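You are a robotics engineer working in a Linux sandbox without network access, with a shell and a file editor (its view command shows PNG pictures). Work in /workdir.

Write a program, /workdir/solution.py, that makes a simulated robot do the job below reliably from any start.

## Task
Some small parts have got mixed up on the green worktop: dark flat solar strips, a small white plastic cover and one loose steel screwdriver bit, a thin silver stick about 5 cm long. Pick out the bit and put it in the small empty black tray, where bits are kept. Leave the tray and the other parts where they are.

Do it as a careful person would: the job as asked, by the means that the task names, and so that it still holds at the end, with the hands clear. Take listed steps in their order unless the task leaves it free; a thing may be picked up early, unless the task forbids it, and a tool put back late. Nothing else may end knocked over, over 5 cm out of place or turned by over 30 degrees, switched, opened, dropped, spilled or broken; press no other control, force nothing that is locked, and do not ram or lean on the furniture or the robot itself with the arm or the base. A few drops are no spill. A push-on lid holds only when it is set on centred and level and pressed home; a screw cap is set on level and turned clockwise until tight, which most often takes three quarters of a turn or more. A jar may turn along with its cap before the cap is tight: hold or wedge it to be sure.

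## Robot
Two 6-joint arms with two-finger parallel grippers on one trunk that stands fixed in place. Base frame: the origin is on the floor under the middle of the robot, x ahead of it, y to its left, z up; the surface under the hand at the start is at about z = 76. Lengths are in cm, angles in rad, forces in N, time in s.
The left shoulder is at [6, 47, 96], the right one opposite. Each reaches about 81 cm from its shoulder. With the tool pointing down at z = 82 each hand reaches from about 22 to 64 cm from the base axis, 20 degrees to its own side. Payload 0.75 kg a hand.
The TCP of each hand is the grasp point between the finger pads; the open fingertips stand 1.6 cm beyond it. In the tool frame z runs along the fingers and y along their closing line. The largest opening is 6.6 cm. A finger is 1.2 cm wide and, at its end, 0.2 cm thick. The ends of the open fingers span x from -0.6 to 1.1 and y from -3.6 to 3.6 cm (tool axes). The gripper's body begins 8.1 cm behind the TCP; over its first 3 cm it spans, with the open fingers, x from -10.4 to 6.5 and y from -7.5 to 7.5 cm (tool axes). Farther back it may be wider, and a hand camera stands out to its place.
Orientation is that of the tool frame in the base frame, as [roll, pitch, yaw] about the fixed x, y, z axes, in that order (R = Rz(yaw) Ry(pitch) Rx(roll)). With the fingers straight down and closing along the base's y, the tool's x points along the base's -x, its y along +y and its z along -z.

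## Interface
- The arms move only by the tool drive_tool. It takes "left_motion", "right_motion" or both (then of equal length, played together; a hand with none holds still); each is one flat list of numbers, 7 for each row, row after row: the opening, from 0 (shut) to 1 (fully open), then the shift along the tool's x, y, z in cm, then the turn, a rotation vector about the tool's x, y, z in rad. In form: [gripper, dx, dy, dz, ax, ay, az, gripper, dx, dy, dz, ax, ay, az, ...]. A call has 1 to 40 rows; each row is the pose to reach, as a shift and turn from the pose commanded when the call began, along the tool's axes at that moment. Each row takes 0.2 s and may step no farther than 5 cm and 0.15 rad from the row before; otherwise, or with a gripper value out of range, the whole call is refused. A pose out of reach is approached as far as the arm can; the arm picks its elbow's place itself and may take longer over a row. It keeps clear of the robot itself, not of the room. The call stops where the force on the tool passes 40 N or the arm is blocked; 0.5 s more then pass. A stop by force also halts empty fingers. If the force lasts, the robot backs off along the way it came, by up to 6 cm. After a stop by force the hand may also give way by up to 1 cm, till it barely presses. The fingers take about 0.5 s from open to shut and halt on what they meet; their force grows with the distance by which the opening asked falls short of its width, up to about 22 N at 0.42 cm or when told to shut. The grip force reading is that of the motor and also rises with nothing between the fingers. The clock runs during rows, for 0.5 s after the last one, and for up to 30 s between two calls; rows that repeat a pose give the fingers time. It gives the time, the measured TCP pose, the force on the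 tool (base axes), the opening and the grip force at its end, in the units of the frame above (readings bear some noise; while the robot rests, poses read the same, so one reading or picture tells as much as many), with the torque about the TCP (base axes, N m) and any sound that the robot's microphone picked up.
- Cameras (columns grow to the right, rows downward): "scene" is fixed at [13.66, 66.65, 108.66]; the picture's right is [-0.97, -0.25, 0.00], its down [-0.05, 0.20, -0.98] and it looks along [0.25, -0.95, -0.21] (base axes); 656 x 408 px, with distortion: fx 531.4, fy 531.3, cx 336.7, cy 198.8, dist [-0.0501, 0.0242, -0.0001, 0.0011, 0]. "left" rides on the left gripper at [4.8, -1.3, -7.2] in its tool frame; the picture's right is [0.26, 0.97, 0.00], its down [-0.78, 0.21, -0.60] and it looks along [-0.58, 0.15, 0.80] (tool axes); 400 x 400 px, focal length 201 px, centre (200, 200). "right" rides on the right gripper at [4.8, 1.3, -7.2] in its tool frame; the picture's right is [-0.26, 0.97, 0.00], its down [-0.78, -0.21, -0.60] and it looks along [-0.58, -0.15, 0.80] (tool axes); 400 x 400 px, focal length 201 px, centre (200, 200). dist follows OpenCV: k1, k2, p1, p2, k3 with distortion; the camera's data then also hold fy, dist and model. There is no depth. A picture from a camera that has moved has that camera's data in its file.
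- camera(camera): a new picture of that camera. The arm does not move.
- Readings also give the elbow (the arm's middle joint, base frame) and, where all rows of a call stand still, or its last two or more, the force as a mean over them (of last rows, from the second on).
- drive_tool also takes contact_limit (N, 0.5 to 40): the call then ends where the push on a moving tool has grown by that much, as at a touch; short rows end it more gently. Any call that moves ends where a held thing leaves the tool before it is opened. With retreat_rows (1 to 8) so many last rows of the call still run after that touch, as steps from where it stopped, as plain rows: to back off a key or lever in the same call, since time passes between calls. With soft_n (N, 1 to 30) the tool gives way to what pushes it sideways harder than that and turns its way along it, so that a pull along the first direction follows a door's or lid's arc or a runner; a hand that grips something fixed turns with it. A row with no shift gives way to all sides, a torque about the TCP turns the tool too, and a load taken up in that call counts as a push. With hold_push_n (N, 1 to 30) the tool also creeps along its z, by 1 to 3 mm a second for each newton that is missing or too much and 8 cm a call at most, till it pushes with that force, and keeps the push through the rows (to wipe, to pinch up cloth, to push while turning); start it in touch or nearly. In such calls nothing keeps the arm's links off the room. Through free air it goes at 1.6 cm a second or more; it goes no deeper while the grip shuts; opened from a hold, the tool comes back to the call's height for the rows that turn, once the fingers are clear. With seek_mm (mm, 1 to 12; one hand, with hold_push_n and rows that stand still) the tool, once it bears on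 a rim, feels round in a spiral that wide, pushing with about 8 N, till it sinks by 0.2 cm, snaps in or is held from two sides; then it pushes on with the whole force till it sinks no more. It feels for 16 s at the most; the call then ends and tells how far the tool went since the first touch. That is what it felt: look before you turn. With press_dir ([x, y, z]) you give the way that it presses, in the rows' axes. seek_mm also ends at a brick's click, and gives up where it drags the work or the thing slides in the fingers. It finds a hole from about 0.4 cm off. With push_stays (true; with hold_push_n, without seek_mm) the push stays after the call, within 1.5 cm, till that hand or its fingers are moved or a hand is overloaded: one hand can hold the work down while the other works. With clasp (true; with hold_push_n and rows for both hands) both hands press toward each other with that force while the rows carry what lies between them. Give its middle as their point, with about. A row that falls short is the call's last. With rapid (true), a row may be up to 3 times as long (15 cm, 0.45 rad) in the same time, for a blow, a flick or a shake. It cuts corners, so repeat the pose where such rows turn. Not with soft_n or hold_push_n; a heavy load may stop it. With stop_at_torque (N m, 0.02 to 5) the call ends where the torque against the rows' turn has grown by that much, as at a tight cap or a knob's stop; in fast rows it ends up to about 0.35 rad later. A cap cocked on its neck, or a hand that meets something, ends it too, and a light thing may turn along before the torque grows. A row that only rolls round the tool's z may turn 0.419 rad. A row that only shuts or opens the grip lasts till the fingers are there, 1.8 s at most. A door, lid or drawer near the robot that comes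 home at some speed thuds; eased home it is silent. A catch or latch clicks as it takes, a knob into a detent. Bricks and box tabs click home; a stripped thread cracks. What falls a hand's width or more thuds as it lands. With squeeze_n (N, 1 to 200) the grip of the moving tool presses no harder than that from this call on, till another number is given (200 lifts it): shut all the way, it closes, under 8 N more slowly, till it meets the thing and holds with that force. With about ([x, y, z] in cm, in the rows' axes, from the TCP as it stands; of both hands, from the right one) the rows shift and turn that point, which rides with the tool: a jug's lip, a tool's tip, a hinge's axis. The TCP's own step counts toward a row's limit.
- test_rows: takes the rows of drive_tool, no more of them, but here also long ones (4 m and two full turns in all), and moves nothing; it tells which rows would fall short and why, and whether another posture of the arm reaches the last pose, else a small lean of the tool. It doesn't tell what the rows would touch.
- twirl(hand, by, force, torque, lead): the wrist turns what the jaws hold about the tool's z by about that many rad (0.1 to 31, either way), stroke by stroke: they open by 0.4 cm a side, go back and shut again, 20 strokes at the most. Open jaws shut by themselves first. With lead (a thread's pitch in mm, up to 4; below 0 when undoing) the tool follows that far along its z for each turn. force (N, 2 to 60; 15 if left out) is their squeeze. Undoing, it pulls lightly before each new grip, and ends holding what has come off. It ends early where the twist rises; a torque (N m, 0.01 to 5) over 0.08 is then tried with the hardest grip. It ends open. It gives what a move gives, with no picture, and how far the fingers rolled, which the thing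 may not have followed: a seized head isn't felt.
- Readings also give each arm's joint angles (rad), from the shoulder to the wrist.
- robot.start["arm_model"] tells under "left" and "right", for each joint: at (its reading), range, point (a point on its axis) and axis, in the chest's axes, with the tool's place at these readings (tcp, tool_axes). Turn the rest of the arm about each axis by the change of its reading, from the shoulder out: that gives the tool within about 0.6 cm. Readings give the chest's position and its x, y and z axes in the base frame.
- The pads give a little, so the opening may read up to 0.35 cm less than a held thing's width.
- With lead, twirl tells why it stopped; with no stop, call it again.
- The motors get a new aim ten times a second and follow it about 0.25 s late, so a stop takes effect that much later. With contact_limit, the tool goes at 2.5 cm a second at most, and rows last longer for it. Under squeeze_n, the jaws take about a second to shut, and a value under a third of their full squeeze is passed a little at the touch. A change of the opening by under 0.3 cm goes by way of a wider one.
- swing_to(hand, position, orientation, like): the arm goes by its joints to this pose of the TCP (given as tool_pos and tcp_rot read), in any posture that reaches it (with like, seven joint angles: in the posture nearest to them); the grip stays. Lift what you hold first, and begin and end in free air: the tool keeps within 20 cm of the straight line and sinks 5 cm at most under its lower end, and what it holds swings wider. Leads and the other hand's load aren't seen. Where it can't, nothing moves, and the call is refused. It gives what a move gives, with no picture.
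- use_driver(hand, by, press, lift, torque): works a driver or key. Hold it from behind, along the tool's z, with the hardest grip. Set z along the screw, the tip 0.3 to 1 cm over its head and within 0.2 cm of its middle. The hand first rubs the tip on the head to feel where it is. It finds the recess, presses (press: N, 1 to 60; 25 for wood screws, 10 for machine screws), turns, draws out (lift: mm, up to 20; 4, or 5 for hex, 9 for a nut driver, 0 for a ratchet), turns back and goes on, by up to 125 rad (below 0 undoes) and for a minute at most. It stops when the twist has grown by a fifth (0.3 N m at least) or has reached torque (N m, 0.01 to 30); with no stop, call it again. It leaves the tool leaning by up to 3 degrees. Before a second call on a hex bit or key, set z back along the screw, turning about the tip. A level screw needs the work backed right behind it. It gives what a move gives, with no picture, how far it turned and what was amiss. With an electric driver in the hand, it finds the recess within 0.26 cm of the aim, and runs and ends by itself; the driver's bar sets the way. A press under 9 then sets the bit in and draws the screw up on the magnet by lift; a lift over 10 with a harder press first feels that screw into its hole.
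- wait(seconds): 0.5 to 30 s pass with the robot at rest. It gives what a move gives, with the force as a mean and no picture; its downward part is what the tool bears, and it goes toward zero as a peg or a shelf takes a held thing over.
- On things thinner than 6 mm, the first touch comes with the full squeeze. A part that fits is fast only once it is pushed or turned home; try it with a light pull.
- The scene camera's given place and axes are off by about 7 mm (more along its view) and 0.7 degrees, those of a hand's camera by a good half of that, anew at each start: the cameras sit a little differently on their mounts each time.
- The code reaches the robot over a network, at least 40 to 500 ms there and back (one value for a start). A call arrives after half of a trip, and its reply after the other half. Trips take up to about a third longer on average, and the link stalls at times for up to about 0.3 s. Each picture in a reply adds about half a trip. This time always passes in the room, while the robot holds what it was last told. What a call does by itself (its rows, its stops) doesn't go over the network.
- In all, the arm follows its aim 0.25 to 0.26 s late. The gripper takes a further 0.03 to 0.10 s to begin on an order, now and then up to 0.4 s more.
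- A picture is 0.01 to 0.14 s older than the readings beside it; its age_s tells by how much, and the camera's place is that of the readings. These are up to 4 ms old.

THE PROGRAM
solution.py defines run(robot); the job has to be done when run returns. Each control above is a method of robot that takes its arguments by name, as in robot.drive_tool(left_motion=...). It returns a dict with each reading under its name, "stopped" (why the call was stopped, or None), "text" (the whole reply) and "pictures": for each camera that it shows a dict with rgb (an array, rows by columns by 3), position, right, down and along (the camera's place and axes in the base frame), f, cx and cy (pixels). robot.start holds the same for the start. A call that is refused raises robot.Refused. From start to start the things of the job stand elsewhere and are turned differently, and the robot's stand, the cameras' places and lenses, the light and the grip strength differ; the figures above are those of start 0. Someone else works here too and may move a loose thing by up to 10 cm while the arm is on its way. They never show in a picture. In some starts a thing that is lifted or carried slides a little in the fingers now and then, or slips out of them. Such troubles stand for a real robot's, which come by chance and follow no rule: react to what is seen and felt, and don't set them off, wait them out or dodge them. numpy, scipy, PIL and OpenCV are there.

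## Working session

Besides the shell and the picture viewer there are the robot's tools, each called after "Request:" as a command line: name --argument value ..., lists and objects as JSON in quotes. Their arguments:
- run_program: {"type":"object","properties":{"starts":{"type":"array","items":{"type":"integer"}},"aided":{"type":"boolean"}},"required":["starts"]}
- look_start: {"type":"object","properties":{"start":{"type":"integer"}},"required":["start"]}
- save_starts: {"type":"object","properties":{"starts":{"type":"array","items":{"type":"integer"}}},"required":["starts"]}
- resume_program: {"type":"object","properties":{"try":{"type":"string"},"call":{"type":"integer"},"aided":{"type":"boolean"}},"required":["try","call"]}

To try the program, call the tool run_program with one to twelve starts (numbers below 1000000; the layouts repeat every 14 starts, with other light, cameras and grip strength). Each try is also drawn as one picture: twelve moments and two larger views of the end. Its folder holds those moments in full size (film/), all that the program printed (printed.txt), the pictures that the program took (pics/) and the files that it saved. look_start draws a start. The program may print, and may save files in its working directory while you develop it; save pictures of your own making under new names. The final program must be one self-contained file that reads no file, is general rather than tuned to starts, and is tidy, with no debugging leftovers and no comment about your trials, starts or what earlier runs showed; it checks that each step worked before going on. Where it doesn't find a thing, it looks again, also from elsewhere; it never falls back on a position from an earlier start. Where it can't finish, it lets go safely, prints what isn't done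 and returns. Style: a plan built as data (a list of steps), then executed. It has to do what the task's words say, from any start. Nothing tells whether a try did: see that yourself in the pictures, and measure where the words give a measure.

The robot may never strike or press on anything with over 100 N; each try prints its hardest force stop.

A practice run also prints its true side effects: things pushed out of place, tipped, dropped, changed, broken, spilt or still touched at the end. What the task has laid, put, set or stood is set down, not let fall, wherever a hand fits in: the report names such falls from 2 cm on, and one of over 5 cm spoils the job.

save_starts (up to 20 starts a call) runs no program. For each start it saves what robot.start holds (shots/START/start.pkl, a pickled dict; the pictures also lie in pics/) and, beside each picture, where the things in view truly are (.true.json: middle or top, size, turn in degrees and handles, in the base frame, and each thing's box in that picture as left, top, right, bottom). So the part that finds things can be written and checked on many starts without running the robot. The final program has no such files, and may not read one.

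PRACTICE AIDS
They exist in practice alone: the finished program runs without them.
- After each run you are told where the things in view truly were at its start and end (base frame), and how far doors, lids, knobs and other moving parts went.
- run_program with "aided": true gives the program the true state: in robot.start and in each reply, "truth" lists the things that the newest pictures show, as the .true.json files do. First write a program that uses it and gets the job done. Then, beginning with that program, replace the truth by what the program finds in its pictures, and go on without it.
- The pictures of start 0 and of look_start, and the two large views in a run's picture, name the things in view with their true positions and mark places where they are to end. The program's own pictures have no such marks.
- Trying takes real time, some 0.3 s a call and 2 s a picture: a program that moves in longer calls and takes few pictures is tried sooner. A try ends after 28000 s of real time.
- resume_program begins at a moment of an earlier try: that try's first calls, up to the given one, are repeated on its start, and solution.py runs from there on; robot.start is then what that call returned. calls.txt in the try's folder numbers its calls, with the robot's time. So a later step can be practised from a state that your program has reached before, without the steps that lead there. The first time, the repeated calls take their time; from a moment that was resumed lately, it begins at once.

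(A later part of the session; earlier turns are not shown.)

View /workdir/pics/zoom.png

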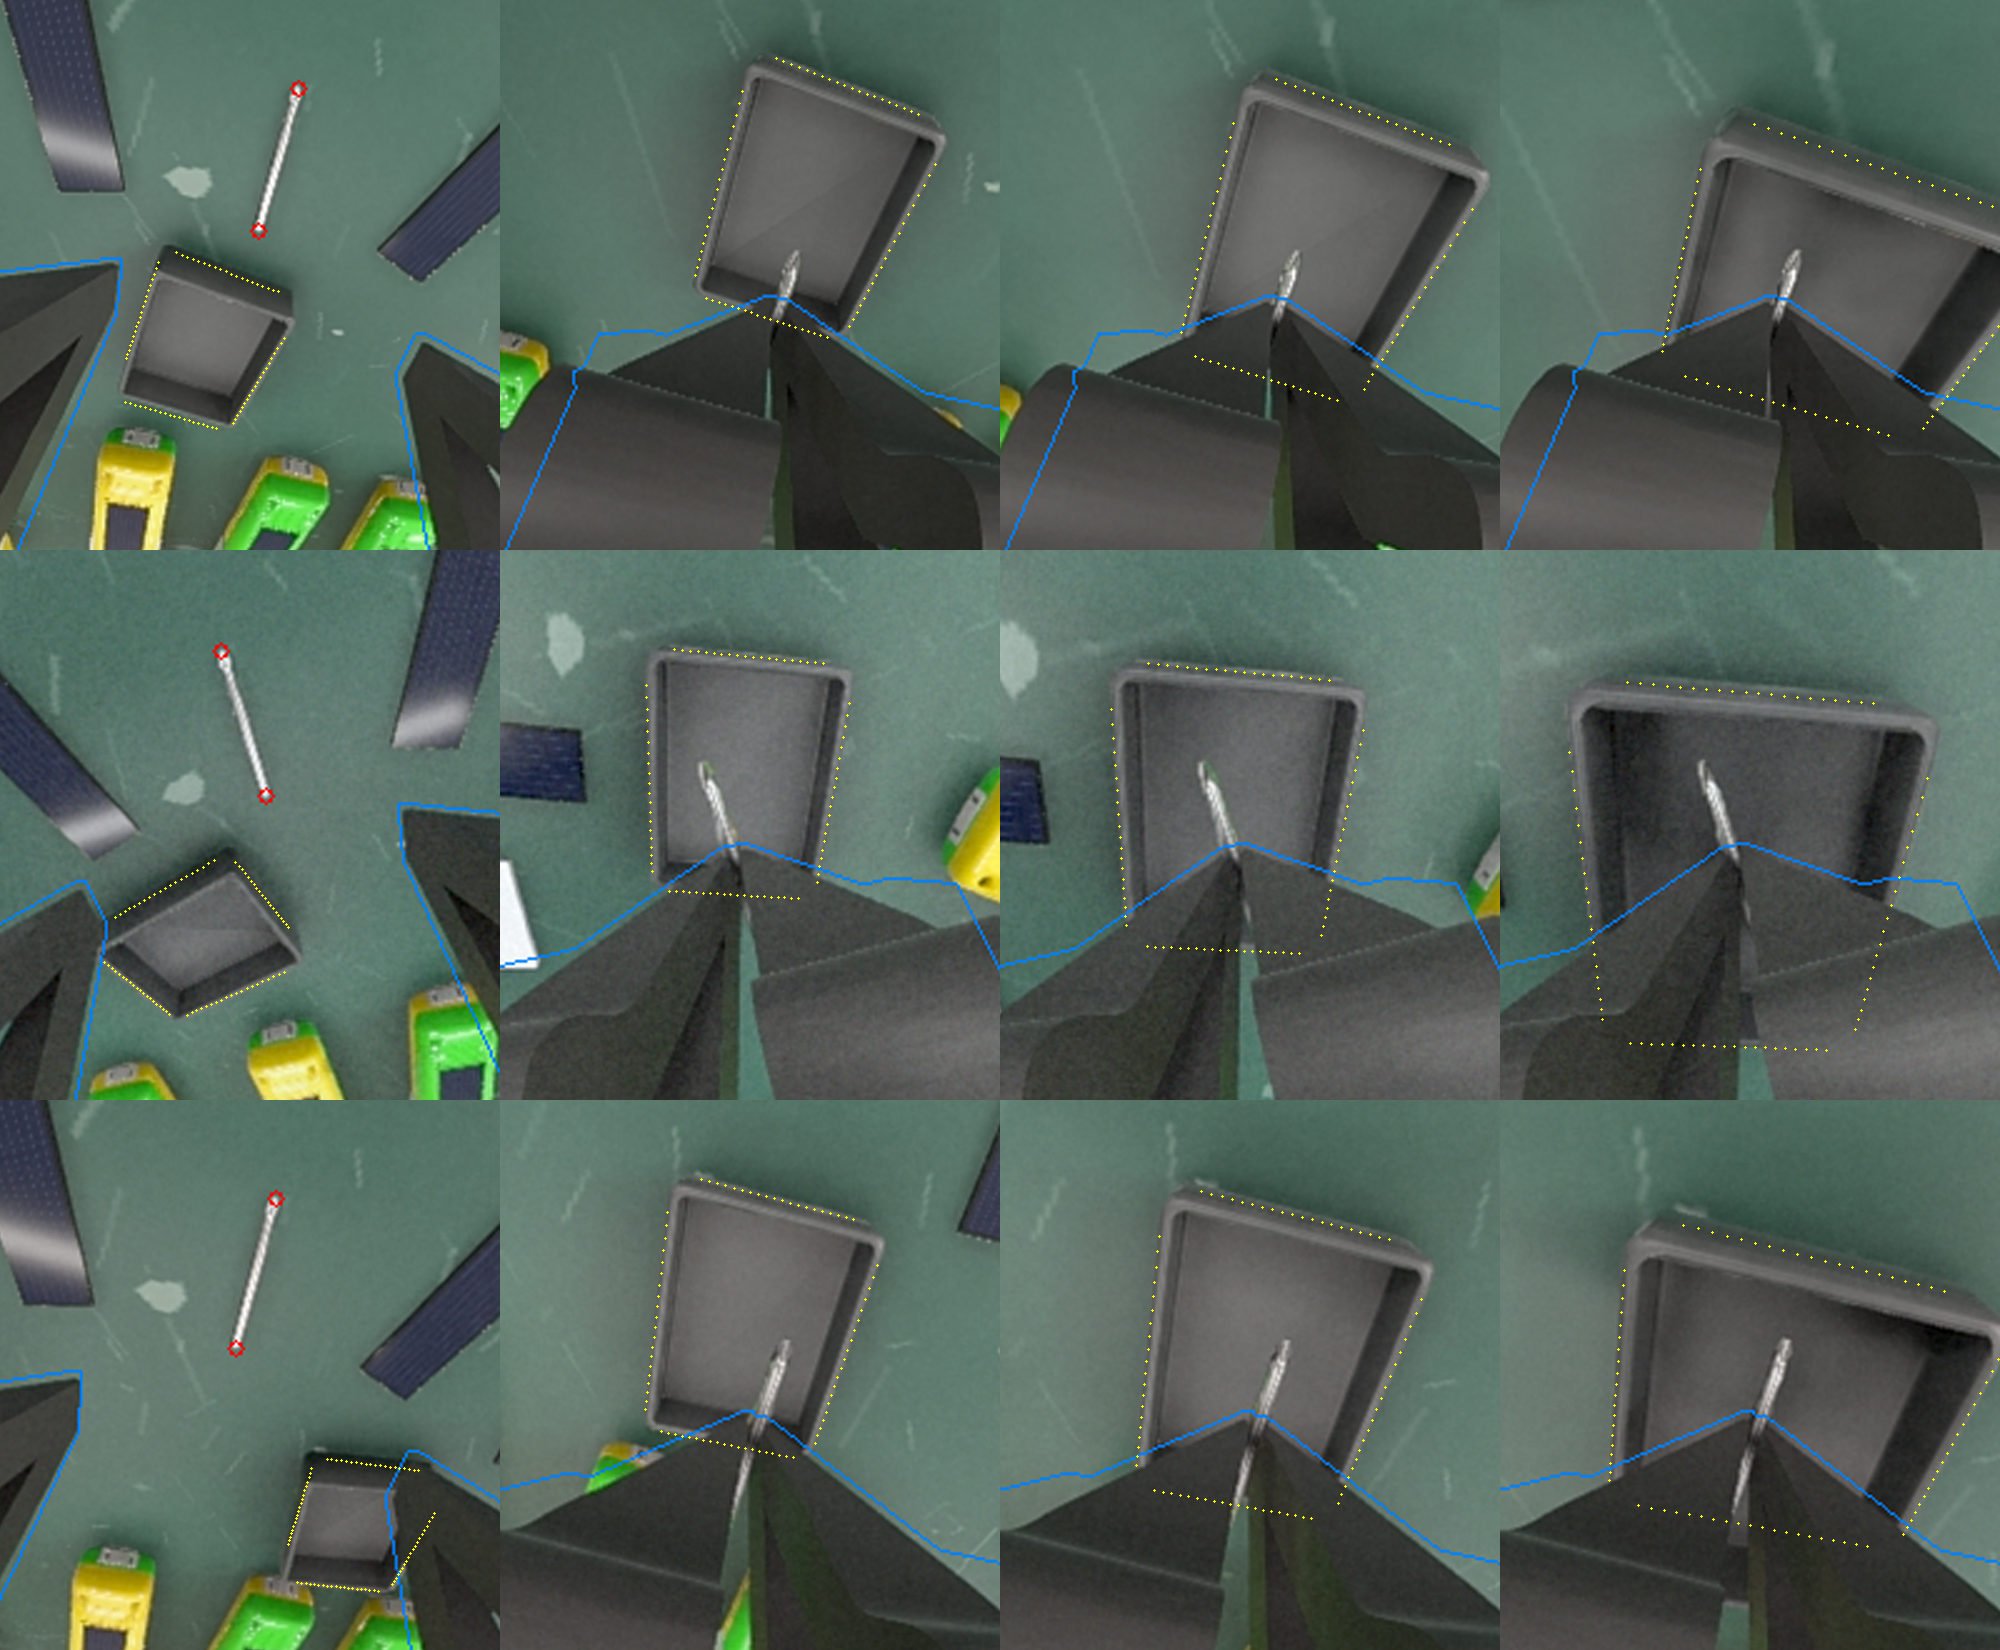

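```bash
cd /workdir && ls -la . src runs && cat src/a_head.py && cat src/b_vision.py
```

```text
.:
total 92
drwxr-xr-x  7 agent agent  4096 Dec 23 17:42 .
drwxr-xr-x 22 root  root   4096 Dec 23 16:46 ..
-rw-r--r--  1 agent agent  1363 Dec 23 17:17 chk.py
-rw-r--r--  1 agent agent  1291 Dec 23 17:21 kin.py
drwxr-xr-x  2 agent agent  4096 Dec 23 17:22 pics
drwxr-xr-x  6 agent agent  4096 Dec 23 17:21 runs
-rw-r--r--  1 agent agent   428 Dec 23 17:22 sheet.py
drwxr-xr-x 62 agent agent  4096 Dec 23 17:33 shots
-rw-r--r--  1 agent agent  4693 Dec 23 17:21 solution.py
drwxr-xr-x  2 agent agent  4096 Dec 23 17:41 src
drwxr-xr-x  3 agent agent  4096 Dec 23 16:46 start0
-rw-r--r--  1 agent agent  1129 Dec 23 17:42 t2.py
-rw-r--r--  1 agent agent   611 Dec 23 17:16 tab.py
-rw-r--r--  1 agent agent  1882 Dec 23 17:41 testvis.py
-rw-r--r--  1 agent agent  2103 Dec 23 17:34 tips.py
-rw-r--r--  1 agent agent  3524 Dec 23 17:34 tips2.py
-rw-r--r--  1 agent agent  2660 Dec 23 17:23 truecam.py
-rw-r--r--  1 agent agent 17428 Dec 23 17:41 vis.py

runs:
total 24
drwxr-xr-x 6 agent agent 4096 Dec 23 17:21 .
drwxr-xr-x 7 agent agent 4096 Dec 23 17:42 ..
drwxr-xr-x 4 agent agent 4096 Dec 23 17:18 002_start0
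drwxr-xr-x 4 agent agent 4096 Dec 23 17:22 003_start1
drwxr-xr-x 4 agent agent 4096 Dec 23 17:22 003_start2
drwxr-xr-x 4 agent agent 4096 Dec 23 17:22 003_start3

src:
total 28
drwxr-xr-x 2 agent agent  4096 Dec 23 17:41 .
drwxr-xr-x 7 agent agent  4096 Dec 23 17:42 ..
-rw-r--r-- 1 agent agent  3494 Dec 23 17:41 a_head.py
-rw-r--r-- 1 agent agent 13934 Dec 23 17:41 b_vision.py
"""Pick the loose screwdriver bit off the worktop and set it down in the black tray.

Lengths are in cm, angles in rad. The hand cameras do all the finding. The arm's
readings are only roughly true, so every target is measured again from close by,
relative to the fingers, and every height is finally taken by a light touch.
"""
from dataclasses import dataclass
from itertools import product

import cv2
import numpy as np
from scipy.ndimage import map_coordinates, uniform_filter1d
from scipy.optimize import least_squares
from scipy.spatial.transform import Rotation

# The things
TABLE_Z = 76.0
WORK_AREA = ((20.0, 60.0), (-34.0, 34.0))
BIT_LENGTH, BIT_RADIUS = 5.0, 0.17
TRAY_SIZE = np.array([7.5, 6.0])
TRAY_HEIGHT, TRAY_WALL, TRAY_FLOOR = 2.2, 0.3, 0.4
TRAY_INSIDE = TRAY_SIZE - 2 * TRAY_WALL

# The hand, in tool axes. A finger's y counts outward from its pad.
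SIDES = {"left": 1, "right": -1}
FULL_OPENING = 6.6
CAMERA_PLACE = np.array([4.8, 1.3, -7.2])
CAMERA_RIGHT = np.array([-0.256, 0.967, 0.0])
CAMERA_ALONG = np.array([-0.577, -0.152, 0.803])
GRIP_POINT = np.array([0.4, 0.0, 1.43])
FINGER_END = np.array([[0.8, 0.0, 1.6], [-0.2, 0.0, 1.6]])
FINGER_TAPER = np.array([[0.19, 0.45, -1.0], [-0.33, 0.45, -1.0]])
FINGER_OUTLINE = np.array([[1.39, 1.58, -1.5], [0.81, 0.02, 1.65],
                           [-0.11, -0.07, 1.43], [-1.15, 0.23, -1.5]])
FINGER_HULLS = (
    np.array([[0.85, 0, 1.65], [-0.2, 0, 1.65], [1.75, 2.6, -3.4], [-2.2, 0.3, -5.0], [2.0, 0.2, -5.0]]),
    np.array([[2.35, 0, -3.3], [2.35, 2.0, -3.3], [2.9, 0, -4.4], [2.9, 2.2, -4.4],
              [2.0, 2.4, -6.5], [-1.0, 0, -7.0], [-2.2, 0.2, -5.0]]),
)
BODY_CORNERS = np.array([[x, y, -8.1] for x in (-10.4, 6.5) for y in (-7.5, 7.5)])
WRIST = np.array([0.0, 0.0, -20.0])

# The arm: distance from shoulder to wrist, and the lag of its six soft joints
EASY_REACH, LOOK_REACH, MAX_REACH = 54.5, 56.0, 57.5
JOINT_SAG = np.array([0, 24, 5, 0, 2, 0]) / 1000
JOINT_PLAY = np.array([3, 19, 11, 3, 4, 4]) / 1000

# Heights of the fingertips over the worktop, and openings
LOOK_HEIGHT, CARRY_HEIGHT, LAST_HEIGHT = 9.0, 3.9, 0.9
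PICK_OPENINGS, RELEASE_OPENING = (2.6, 2.0, 1.4), 1.1
HELD_WIDTH = (0.08, 0.7)
MAX_SETBACKS = 14


class Setback(Exception):
    """A step's check failed; the plan goes on from the step named by `resume`."""

    def __init__(self, reason, resume="survey"):
        super().__init__(reason)
        self.resume = resume


@dataclass
class Thing:
    """Where a thing was seen: its middle, the heading of its long side, and how clearly."""
    xy: np.ndarray
    yaw: float
    score: float
    length: float = 0.0
    base_z: float = TABLE_Z

    def local(self, points):
        return (np.asarray(points) - self.xy) @ plane_turn(self.yaw)

    def ends(self):
        return self.xy + np.outer([-0.5, 0.5], self.length * heading(self.yaw))


def heading(yaw):
    return np.array([np.cos(yaw), np.sin(yaw)])


def plane_turn(yaw):
    return np.array([heading(yaw), heading(yaw + np.pi / 2)]).T


def line_angle(angle):
    """The same undirected line's angle, between -90 and 90 degrees."""
    return (angle + np.pi / 2) % np.pi - np.pi / 2


def unit(vectors):
    return vectors / np.linalg.norm(vectors, axis=-1, keepdims=True)


def both_fingers(points, opening):
    return [(points + [0, opening / 2, 0]) * [1, side, 1] for side in (-1, 1)]


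def sample(image, pixels, outside=0.0):
    return map_coordinates(image, [pixels[..., 1], pixels[..., 0]], order=1, cval=outside)


# ---------------------------------------------------------------- seeing

class Mount:
    """How a camera sits on its hand; refined from where the fingers show in its pictures."""

    def __init__(self, side):
        mirror = np.array([1, -SIDES[side], 1])
        right, along = unit(CAMERA_RIGHT * mirror * mirror[1]), unit(CAMERA_ALONG * mirror)
        self.axes = np.column_stack([right, np.cross(along, right), along])
        self.given = CAMERA_PLACE * mirror
        self.place = self.given

    def project(self, points, picture, place=None):
        seen = (points - (self.place if place is None else place)) @ self.axes
        return seen[..., :2] / seen[..., 2:] * picture["f"] + [picture["cx"] - 0.5, picture["cy"] - 0.5]

    def calibrate(self, pictures):
        """Fit the camera's place to the outline of the wide open fingers."""
        light = np.max([cv2.GaussianBlur(p["rgb"][..., 1].astype(np.float32), (0, 0), 0.8)
                        for p in pictures], axis=0)
        level = np.median(light[60:170, 150:250])
        light = np.minimum(light / level, 1)
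        points, tangents = [], []
        for turn, outline in zip((1, -1), both_fingers(FINGER_OUTLINE, FULL_OPENING)):
            for a, b, count in zip(outline, outline[1:], (24, 4, 24)):
                points += list(a + np.linspace(0.05, 0.95, count)[:, None] * (b - a))
                tangents += [turn * (b - a)] * count
        points, tangents, best = np.array(points), np.array(tangents), self.given
        for span, count, gap in ((1.4, 15, 4.0), (0.24, 7, 2.0), (0.08, 7, 1.5)):
            places = best + np.array(list(product(np.linspace(-span, span, count), repeat=3)))[:, None]
            pixels = self.project(points, pictures[0], places)
            along = unit(self.project(points + 0.01 * tangents, pictures[0], places) - pixels)
            outward = gap * along[..., ::-1] * [1, -1]
            contrast = (sample(light, pixels + outward) - sample(light, pixels - outward)).mean(axis=1)
            best = places[contrast.argmax(), 0]
        if contrast.max() > 0.15:
            self.place = best

    def clear_of_fingers(self, picture, opening):
        clear = np.ones(picture["rgb"].shape[:2], np.uint8)
        for hull in FINGER_HULLS:
            for points in both_fingers(hull, opening):
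                pixels = np.round(self.project(points, picture)).astype(np.int32)
                cv2.fillConvexPoly(clear, cv2.convexHull(pixels), 0)
        return cv2.erode(clear, np.ones((5, 5), np.uint8)).astype(np.float32)


class View:
    """One picture of a hand camera, with its pose and the colour maps drawn from it."""

    def __init__(self, picture, mount, opening):
        self.axes = np.column_stack([picture["right"], picture["down"], picture["along"]])
        self.tool_rot = self.axes @ mount.axes.T
        self.tool_pos = picture["position"] - self.tool_rot @ mount.given
        self.place = self.tool_pos + self.tool_rot @ mount.place
        self.grip = self.tool_pos + self.tool_rot @ GRIP_POINT
        self.lens = np.array([[picture["f"], 0, picture["cx"] - 0.5],
                              [0, picture["f"], picture["cy"] - 0.5], [0, 0, 1]])
        self.clear = mount.clear_of_fingers(picture, opening)

        rgb = picture["rgb"].astype(np.float32)
        red, green, blue = cv2.split(cv2.GaussianBlur(rgb, (0, 0), 1.0))
        tint = (green - (red + blue) / 2) / (green + 10)
        worktop = (self.clear > 0) & (tint > 0.1) & (tint < 0.4) & (green < 170)
        level, worktop_tint = 85.0, 0.22
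        if worktop.sum() > 500:
            level, worktop_tint = np.median(green[worktop]), np.median(tint[worktop])
        self.red = cv2.GaussianBlur(rgb[..., 0], (0, 0), 0.6) / level
        self.bright = np.maximum(np.maximum(red, green), blue) / level
        self.green = np.clip((tint / worktop_tint - 0.1) / 0.55, 0, 1)
        navy = np.clip(((blue - green) / (blue + 10) - 0.12) / 0.12, 0, 1)
        self.grey = (1 - self.green) * (1 - navy) * np.clip((1.9 - self.bright) / 0.4, 0, 1)

    def project(self, points):
        seen = (points - self.place) @ self.axes @ self.lens.T
        return seen[..., :2] / np.maximum(seen[..., 2:], 1e-3)

    def on_plane(self, xy, z):
        return self.project(np.concatenate([xy, np.full(xy.shape[:-1] + (1,), z)], axis=-1))

    def top_view(self, images, grid, z):
        """The images resampled at a grid of places on a level plane."""
        pixels = np.clip(self.on_plane(grid, z), -10, 1e4).astype(np.float32)
        return [cv2.remap(image, pixels, None, cv2.INTER_LINEAR) for image in images]


def plane_grid(middle, yaw, half_length, half_width, step):
    """Places on a turned rectangle; columns run along its heading."""
    along, across = (step * np.arange(-round(h / step), round(h / step) + 1) for h in (half_length, half_width))
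    return middle + along[None, :, None] * heading(yaw) + across[:, None, None] * heading(yaw + np.pi / 2)


def search_window(near, radius):
    """Middle and half sizes of the square round `near`, or of the whole work area."""
    if near is None:
        return np.mean(WORK_AREA, axis=1), np.ptp(WORK_AREA, axis=1) / 2
    return np.asarray(near), np.array([radius, radius])


def ridge(image, gap):
    """How much brighter each row is than the rows `gap` away on both sides."""
    return image - np.maximum(np.roll(image, gap, axis=0), np.roll(image, -gap, axis=0))


def bright_run(profile, seed, threshold, bridge):
    """First and last index of the stretch over `threshold` round `seed`; short gaps are bridged."""
    lit = np.flatnonzero(profile > threshold)
    if not len(lit):
        return seed, seed
    runs = np.split(lit, np.flatnonzero(np.diff(lit) > bridge) + 1)
    run = min(runs, key=lambda r: np.abs(r - seed).min())
    return run[0], run[-1]


def find_bit(view, near=None, radius=12.0, base_z=TABLE_Z):
    """The clearest bright thin line of the bit's length, or None."""
    z, step = base_z + BIT_RADIUS, 0.125
    middle, half = search_window(near, radius)
    candidates = []
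    for yaw in np.arange(0, np.pi, np.pi / 30):
        turn = np.abs(plane_turn(yaw))
        grid = plane_grid(middle, yaw, *(half @ turn + 4), step)
        red, bright, clear = view.top_view((view.red, view.bright, view.clear), grid, z)
        line = np.clip(ridge(red, 5), -0.2, 1.0) * clear
        beside_glare = np.maximum(np.roll(bright, 7, axis=0), np.roll(bright, -7, axis=0)) > 1.7
        line[beside_glare] = 0
        halves = cv2.blur(line, (17, 1))
        beyond = cv2.blur(np.maximum(line, 0), (9, 1))
        score = (np.minimum(np.roll(halves, 9, axis=1), np.roll(halves, -9, axis=1))
                 - np.maximum(np.roll(beyond, 31, axis=1), np.roll(beyond, -31, axis=1)))
        score[(np.abs(grid - middle) > half).any(axis=-1)] = 0
        best = np.unravel_index(score.argmax(), score.shape)
        candidates.append(Thing(grid[best], yaw, float(score[best])))
    for rough in sorted(candidates, key=lambda c: -c.score)[:6]:
        bit = measure_bit(view, rough, base_z) if rough.score > 0.1 else None
        if bit:
            return bit
    return None


def measure_bit(view, rough, base_z):
    """Fit the axis and the ends of a line; None unless it is silver and as long as the bit."""
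    xy, yaw, step = rough.xy, rough.yaw, 0.05
    for _ in range(2):
        grid = plane_grid(xy, yaw, 4.5, 1.0, step)
        red, green, clear = view.top_view((view.red, view.green, view.clear), grid, base_z + BIT_RADIUS)
        line = np.maximum(ridge(red, 11) * clear, 0)[13:-13]
        profile = uniform_filter1d(line.max(axis=0), 3)
        seed = len(profile) // 2
        contrast = np.median(profile[seed - 40:seed + 40])
        first, last = bright_run(profile, seed, max(0.3 * contrast, 0.1), 10)
        if last - first < 40:
            return None
        weights = np.maximum(line - 0.5 * line.max(axis=0), 0)[:, first:last + 1] + 1e-9
        places = grid[13:-13, first:last + 1]
        spine = (places * weights[..., None]).sum(axis=0) / weights.sum(axis=0)[:, None]
        dx, dy, x, y = cv2.fitLine(spine.astype(np.float32), cv2.DIST_HUBER, 0.05, 0.01, 0.01).ravel()
        yaw = line_angle(np.arctan2(dy, dx))
        span = (spine - [x, y]) @ heading(yaw)
        xy = np.array([x, y]) + heading(yaw) * (span.max() + span.min()) / 2
    length = float(np.ptp(span))
    greenness = np.average(green[13:-13, first:last + 1], weights=weights)
    if not 0.72 < length / BIT_LENGTH < 1.3 or (greenness > 0.75 and contrast < 0.6):
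        return None
    return Thing(xy, yaw, rough.score, length, base_z)


def find_tray(view, near=None, radius=14.0):
    """The best dark grey box of the tray's size, or None."""
    step, z = 0.25, TABLE_Z + TRAY_HEIGHT
    middle, half = search_window(near, radius)
    inner, outline, outer = (tuple(int(n) // 2 * 2 + 1 for n in (TRAY_SIZE + grow) / step)
                             for grow in (-0.5, 1.0, 3.5))
    evidence = (2 * view.grey - 1) * view.clear
    candidates = []
    for yaw in np.arange(0, np.pi, np.pi / 24):
        grid = plane_grid(middle, yaw, *(half @ np.abs(plane_turn(yaw)) + 6), step)
        (top,) = view.top_view((evidence,), grid, z)
        inside, covered, wide = (cv2.boxFilter(top, -1, size, normalize=False) for size in (inner, outline, outer))
        score = 0.6 * inside / np.prod(inner) - 0.4 * (wide - covered) / (np.prod(outer) - np.prod(outline))
        score[(np.abs(grid - middle) > half).any(axis=-1) | (inside < 0.25 * np.prod(inner))] = 0
        best = np.unravel_index(score.argmax(), score.shape)
        candidates.append(Thing(grid[best], yaw, float(score[best])))
    candidates.sort(key=lambda c: -c.score)
    rough = [c for c in candidates[:3] if c.score > 0.3]
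    rough += [Thing(c.xy, c.yaw + np.pi / 2, c.score) for c in rough[:1]]
    fits = [tray for tray in (measure_tray(view, c) for c in rough) if tray]
    return max(fits, key=lambda tray: tray.score, default=None)


def tray_points(local, pose):
    """Points of the tray's own frame in the base frame; pose is x, y, yaw and its foot's z."""
    return np.concatenate([local[..., :2] @ plane_turn(pose[2]).T + pose[:2], local[..., 2:] + pose[3]], axis=-1)


def tray_silhouette(view, pose):
    """Points along the tray's outline in this view (tray frame), with outward picture normals."""
    corners = np.array(list(product((-0.5, 0.5), (-0.5, 0.5), (0, 1)))) * [*TRAY_SIZE, TRAY_HEIGHT]
    pixels = view.project(tray_points(corners, pose))
    hull = cv2.convexHull(pixels.astype(np.float32), returnPoints=False).ravel()
    points, normals = [], []
    for a, b in zip(hull, np.roll(hull, -1)):
        if corners[a, 2] == corners[b, 2]:
            normal = unit(pixels[b] - pixels[a])[::-1] * [1, -1]
            normal *= np.sign(normal @ (pixels[a] - pixels.mean(axis=0)))
            points += list(corners[a] + np.linspace(0.1, 0.9, 20)[:, None] * (corners[b] - corners[a]))
            normals += [normal] * 20
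    return np.array(points), np.array(normals)


def measure_tray(view, rough):
    """Fit the tray's outline to the edges between grey and green; None if they do not match."""
    pose = np.array([*rough.xy, rough.yaw, TABLE_Z])
    scale = view.lens[0, 0] / np.linalg.norm(np.append(rough.xy, TABLE_Z + TRAY_HEIGHT) - view.place)
    for reach in np.maximum(scale * np.array([1.3, 0.9, 0.5, 0.3, 0.2]), 3):
        points, normals = tray_silhouette(view, pose)
        pixels = view.project(tray_points(points, pose))
        trail = pixels[:, None] + np.arange(-reach, reach, 0.25)[:, None] * normals[:, None]
        outside, inside = trail + 1.5 * normals[:, None], trail - 1.5 * normals[:, None]
        edge = ((sample(view.green, outside) - sample(view.green, inside))
                * sample(view.clear, outside) * sample(view.clear, inside))
        found = edge.max(axis=1) > 0.35
        if found.sum() < 20:
            return None
        edges = trail[np.arange(len(trail)), edge.argmax(axis=1)][found]

        def misfit(trial):
            apart = ((view.project(tray_points(points[found], trial)) - edges) * normals[found]).sum(axis=1)
            return np.append(apart, (trial[:2] - rough.xy) / 3)

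        def with_height(trial):
            return np.append(misfit(trial), [(trial[3] - TABLE_Z) / 0.7] * 4)

        pose = least_squares(with_height, pose, loss="cauchy", f_scale=max(1.0, reach / 4)).x
    matched = np.abs(misfit(pose)[:-2]) < max(1.5, 0.13 * scale)
    visible = (sample(view.clear, pixels) > 0.5).sum()
    spread = np.linalg.svd(normals[found][matched], compute_uv=False) if matched.sum() > 2 else [0]
    floor = plane_grid(pose[:2], pose[2], *(TRAY_INSIDE / 2), 0.25)
    grey, clear = view.top_view((view.grey, view.clear), floor, pose[3] + TRAY_HEIGHT)
    filled = (grey * clear).sum() / max(clear.sum(), 1)
    if matched.sum() < max(24, 0.55 * visible) or spread[-1] < 2 or filled < 0.7 or abs(pose[3] - TABLE_Z) > 2.5:
        return None
    return Thing(pose[:2], line_angle(pose[2]), filled * matched.sum() / len(points), TRAY_SIZE[0], pose[3])


def held_bit_offset(view, axis):
    """How far the held bit's middle lies from the grip point along `axis` (tool axes), or None.

    `axis` points away from the camera; the end on the camera's side is the one in sight.
    """
    step, out = 0.04, np.arange(0.7, 5.6, 0.04)
    across = np.arange(-0.72, 0.73, step)
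    points = GRIP_POINT - out[None, :, None] * axis + across[:, None, None] * [0, 1, 0]
    pixels = view.project(view.tool_pos + points @ view.tool_rot.T)
    line = ridge(sample(view.red, pixels), 8) + 0.3 * ridge(1 - sample(view.green, pixels), 8)
    profile = uniform_filter1d(line[12:-12].max(axis=0), 3)
    first, last = bright_run(profile, 10, 0.14, 8)
    if out[first] > 1.5 or last - first < 8 or out[last] > BIT_LENGTH + 0.3:
        return None
    return BIT_LENGTH / 2 - out[last]
```

```bash
cd /workdir && cat kin.py && cat solution.py && cat testvis.py && cat t2.py && cat sheet.py
```

```text
import numpy as np, pickle
from scipy.spatial.transform import Rotation as Rot
def rv(v): return Rot.from_rotvec(v).as_matrix()
def logR(R): return Rot.from_matrix(R).as_rotvec()
def down(yaw,pitch=0,roll=0): return Rot.from_euler('ZXY',[yaw,roll,-pitch]).as_matrix()@np.diag([-1.,1,-1])
class Chain:
    def __init__(s,start,h):
        m=start['arm_model'][h];s.idx=[i for i,a in enumerate(m['axis']) if np.linalg.norm(a)>.5]
        c=np.array(start['chest position'])
        s.at=np.array(m['at'])[s.idx];s.pt=np.array(m['point'])[s.idx]+c
        s.ax=np.array(m['axis'])[s.idx];s.ax/=np.linalg.norm(s.ax,axis=1)[:,None]
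        s.rng=np.array(m['range'])[s.idx];s.p0=np.array(m['tcp'])+c
        s.R0=Rot.from_matrix(np.array(m['tool_axes']).T).as_matrix()
    def fk(s,q):
        R=np.eye(3);t=np.zeros(3);A=[];P=[]
        for a,p,d in zip(s.ax,s.pt,q-s.at):
            A.append(R@a);P.append(R@p+t);Q=rv(a*d);t=t+R@(p-Q@p);R=R@Q
        p=R@s.p0+t;A=np.array(A)
        return p,R@s.R0,np.vstack([np.cross(A,p-np.array(P)).T,A.T])
    def ik(s,p,R,q):
        q=q.copy()
        for _ in range(40):
            p1,R1,J=s.fk(q);e=np.r_[p-p1,logR(R@R1.T)]
            if np.abs(e).max()<1e-4:break
            d=np.linalg.solve(J,e);q+=d*min(1,.3/np.abs(d).max())
        return q
import numpy as np, pickle
from scipy.spatial.transform import Rotation as Rot
def rv(v): return Rot.from_rotvec(v).as_matrix()
def logR(R): return Rot.from_matrix(R).as_rotvec()
def down(yaw,pitch=0,roll=0): return Rot.from_euler('ZXY',[yaw,roll,-pitch]).as_matrix()@np.diag([-1.,1,-1])
class Chain:
    def __init__(s,start,h):
        m=start['arm_model'][h];s.idx=[i for i,a in enumerate(m['axis']) if np.linalg.norm(a)>.5]
        c=np.array(start['chest position'])
        s.at=np.array(m['at'])[s.idx];s.pt=np.array(m['point'])[s.idx]+c
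        s.ax=np.array(m['axis'])[s.idx];s.ax/=np.linalg.norm(s.ax,axis=1)[:,None]
        s.rng=np.array(m['range'])[s.idx];s.p0=np.array(m['tcp'])+c
        s.R0=Rot.from_matrix(np.array(m['tool_axes']).T).as_matrix()
    def fk(s,q):
        R=np.eye(3);t=np.zeros(3);A=[];P=[]
        for a,p,d in zip(s.ax,s.pt,q-s.at):
            A.append(R@a);P.append(R@p+t);Q=rv(a*d);t=t+R@(p-Q@p);R=R@Q
        p=R@s.p0+t;A=np.array(A)
        return p,R@s.R0,np.vstack([np.cross(A,p-np.array(P)).T,A.T])
    def ik(s,p,R,q):
        q=q.copy()
        for _ in range(40):
            p1,R1,J=s.fk(q);e=np.r_[p-p1,logR(R@R1.T)]
            if np.abs(e).max()<1e-4:break
            d=np.linalg.solve(J,e);q+=d*min(1,.3/np.abs(d).max())
        return q
LOG=[]
def rot(r,h): return Rot.from_euler('xyz',r[h+'_tcp_rot']).as_matrix()
class Arm:
    def __init__(s,robot,h):
        s.robot=robot;s.h=h;s.r=robot.start;s.g=1.;s.c=Chain(robot.start,h)
    def log(s,tag,r):
        h=s.h;s.r=r
        q=np.array(r[h+'_joint angles'])[s.c.idx];qc=s.c.ik(s.p,s.R,q)
        extra=[l for l in r['text'].split('\n') if not l.startswith(('left','right_','right joints','chest','time_s'))]
        print(tag,'t',r['time_s'],'cmd',s.p.round(1),'err',(r[h+'_tool_pos']-s.p).round(2),'dq',((q-qc)*1000).round(0),'F',r.get(h+'_mean force'),'w',r[h+'_grip_width'],r[h+'_grip_force'],r['stopped'],extra)
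        LOG.append(dict(tag=tag,h=h,r=r,p=s.p,R=s.R,q=q,qc=qc))
    def swing(s,p,R,tag=''):
        s.p=np.array(p,float);s.R=R
        r=s.robot.swing_to(hand=s.h,position=list(map(float,p)),orientation=list(Rot.from_matrix(R).as_euler('xyz')),like=s.r[s.h+'_joint angles'])
        s.log(tag,r)
    def go(s,p=None,R=None,g=None,step=2.,hold=2,tag='',**kw):
        p=s.p if p is None else np.array(p,float);R=s.R if R is None else R
        g=s.g if g is None else g
        d=s.R.T@(p-s.p);w=Rot.from_matrix(s.R.T@R).as_rotvec()
        n=int(max(1,np.ceil(np.linalg.norm(d)/step),np.ceil(np.linalg.norm(w)/.1)))
        rows=[]
        for k in list(range(1,n+1))+[n]*hold: rows+=[g,*(d*k/n),*(w*k/n)]
        r=s.robot.drive_tool(**{s.h+'_motion':[float(x) for x in rows]},**kw)
        s.p,s.R,s.g=p,R,g
        s.log(tag,r)
        return r
    def pic(s,tag,cam=None):
        r=s.robot.camera(camera=cam or s.h);LOG.append(dict(tag=tag,h=s.h,r=r,pic=cam or s.h));s.r=r
    def truth(s,n): return [t for t in s.r['truth'] if t['name']==n][0]
def run(robot):
    T={t['name']:t for t in robot.start['truth']}
    b=np.array(T['spare bit']['centre']);t=np.array(T['bit box']['centre'])
    h='left' if b[1]>0 else 'right';o='right' if h=='left' else 'left';sg=1 if h=='left' else -1
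    a=Arm(robot,h);l=Arm(robot,o)
    l.swing([32,-sg*26,100],down(0,.3),'park');l.pic('survey')
    a.swing([38,sg*8,96],down(0,.3),'survey');a.pic('survey')
    D=down(0,.15)
    a.go([b[0],b[1],88],D,tag='88');a.pic('88')
    a.go([b[0],b[1],83],D,g=.4,tag='83');a.pic('83')
    a.go([b[0],b[1]+1,83],tag='y+');a.go([b[0],b[1],83],tag='y-');a.go([b[0]+1,b[1],83],tag='x+');a.go([b[0],b[1],83],tag='x-');a.pic('83b')
    b=np.array(a.truth('spare bit')['centre'])
    a.go([b[0],b[1],79],tag='79');a.pic('79')
    for z in (78,77.5,77,76.5,76,75.6):
        a.go([b[0],b[1],z],D,tag=str(z))
    a.pic('touch')
    a.go(g=0,hold=5,tag='shut');a.pic('shut')
    a.go([b[0],b[1],84],tag='lift',step=1.5);a.pic('lift');a.pic('lift','scene')
    t=np.array([x for x in a.r['truth'] if x['name']=='bit box'][0]['centre']) if any(x['name']=='bit box' for x in a.r['truth']) else t
    yaw=(np.radians(T['bit box']['yaw'])+np.pi/2)%np.pi-np.pi/2
    u=t[:2]-[6,47*sg];d=np.linalg.norm(u);u/=d
    lean=np.arcsin(max(0,d-56)/20)
    R=rv(lean*np.array([u[1],-u[0],0]))@down(yaw*.7)
    a.go([t[0],t[1],84],R,tag='carry');a.pic('carry')
    a.go([t[0],t[1],80],tag='80');a.pic('80')
    for z in (79,78,77.5,77,76.5,76):
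        a.go([t[0],t[1],z],tag=str(z))
    a.pic('in')
    a.go(g=.2,hold=4,tag='open');a.pic('open')
    a.go([t[0],t[1],86],tag='up');a.pic('up')
    a.go([t[0],t[1],90],down(0,.45),g=1,hold=4,tag='wide');a.pic('wide')
    pickle.dump(LOG,open('log.pkl','wb'))
import pickle,json,numpy as np,sys,cv2,time
from vis import *
np.set_printoptions(suppress=True,precision=2,linewidth=150)
def draw(p,v,bit,tray,tag):
    im=(255*(p['rgb']/255.)**.7).astype(np.uint8)[...,::-1].copy()
    cs,_=cv2.findContours((v.clear<.5).astype(np.uint8),cv2.RETR_LIST,cv2.CHAIN_APPROX_NONE);cv2.drawContours(im,cs,-1,(255,128,0),1)
    if bit:
        for u in v.on_plane(bit.ends(),bit.base_z+.17): cv2.circle(im,tuple(np.round(u).astype(int)),3,(0,0,255),1)
    if tray:
        pose=np.r_[tray.xy,tray.yaw,tray.base_z]
        for u in v.project(tray_points(tray_silhouette(v,pose)[0],pose)): cv2.circle(im,tuple(np.round(u).astype(int)),0,(0,255,255),1)
    cv2.putText(im,tag,(5,390),0,.6,(0,255,255),2);return im
def sheet(ims,name,n=5):
    while len(ims)%n: ims.append(ims[0]*0)
    cv2.imwrite(name,np.vstack([np.hstack(ims[k:k+n]) for k in range(0,len(ims),n)]))
def cmp(t,T,off):
    if not t: return 'none'
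    if not T: return f'UNLISTED {t.xy} {t.score:.2f}'
    e=t.xy-T['centre'][:2]
    return f"{'BAD ' if np.hypot(*e)>4 else ''}{e} {np.degrees(line_angle(t.yaw-np.radians(T['yaw']+off))):.0f}d s{t.score:.2f} L{t.length:.1f} z{t.base_z-76:.1f}"
if __name__=='__main__':
    ims=[]
    for i in range(int(sys.argv[1]),int(sys.argv[2])):
        s=pickle.load(open(f'shots/{i}/start.pkl','rb'));T={}
        for c in('scene','left','right'): T.update({t['name']:t for t in json.load(open(f'shots/{i}/pics/000_{c}.true.json'))['things']})
        for h in('left','right'):
            t0=time.time();p=s['pictures'][h];m=Mount(h);m.calibrate([p]);v=View(p,m,6.6);t1=time.time();b=find_bit(v);t2=time.time();t=find_tray(v)
            print(i,h,m.place-m.given,'| bit',cmp(b,T['spare bit'],90),'| tray',cmp(t,T['bit box'],0),'|',np.diff([t0,t1,t2,time.time()]))
            ims.append(draw(p,v,b,t,f'{i}{h}'))
    sheet(ims[:20],'pics/sheet.png')
from testvis import *
ims=[]
for s in (1,2,3):
    L=pickle.load(open(f'runs/003_start{s}/log.pkl','rb'));st=pickle.load(open(f'shots/{s}/start.pkl','rb'))
    h=L[-1]['h'];m=Mount(h);m.calibrate([st['pictures'][h]]);print(m.place-m.given)
    for e in L:
        if 'pic' not in e: last=e['r'];continue
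        if e['pic']!=h: continue
        p=e['r']['pictures'][h];v=View(p,m,last[h+'_grip_width']);T={t['name']:t for t in e['r']['truth']}
        b=find_bit(v,v.grip[:2]);t=find_tray(v,v.grip[:2])
        ax=np.array([-np.cos(.15),0,np.sin(.15)])
        print(e['tag'],'| bit',cmp(b,T.get('spare bit'),90),'| tray',cmp(t,T.get('bit box'),0),held_bit_offset(v,ax))
        if e['tag'] in('88','carry','80','in'):
            im=draw(p,v,b,None,'');k=2.5
            im=cv2.resize(im,None,fx=k,fy=k,interpolation=cv2.INTER_CUBIC)
            if t:
                pose=np.r_[t.xy,t.yaw,t.base_z]
                for u in v.project(tray_points(tray_silhouette(v,pose)[0],pose)): cv2.circle(im,tuple(np.round((u+.5)*k-.5).astype(int)),1,(0,255,255),-1)
            ims.append(im[100:650,250:750])
sheet(ims,'pics/zoom.png',4)
import pickle,sys,cv2,numpy as np
L=pickle.load(open(sys.argv[1]+'/log.pkl','rb'))
ims=[]
for e in L:
    if e.get('pic') in('left','right'):
        im=cv2.cvtColor(e['r']['pictures'][e['pic']]['rgb'],cv2.COLOR_RGB2BGR).copy();cv2.putText(im,e['tag'],(5,390),0,.7,(0,255,255),2);ims.append(im)
while len(ims)%5: ims.append(ims[0]*0)
cv2.imwrite('pics/sheet.png',np.vstack([np.hstack(ims[k:k+5]) for k in range(0,len(ims),5)]))
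```

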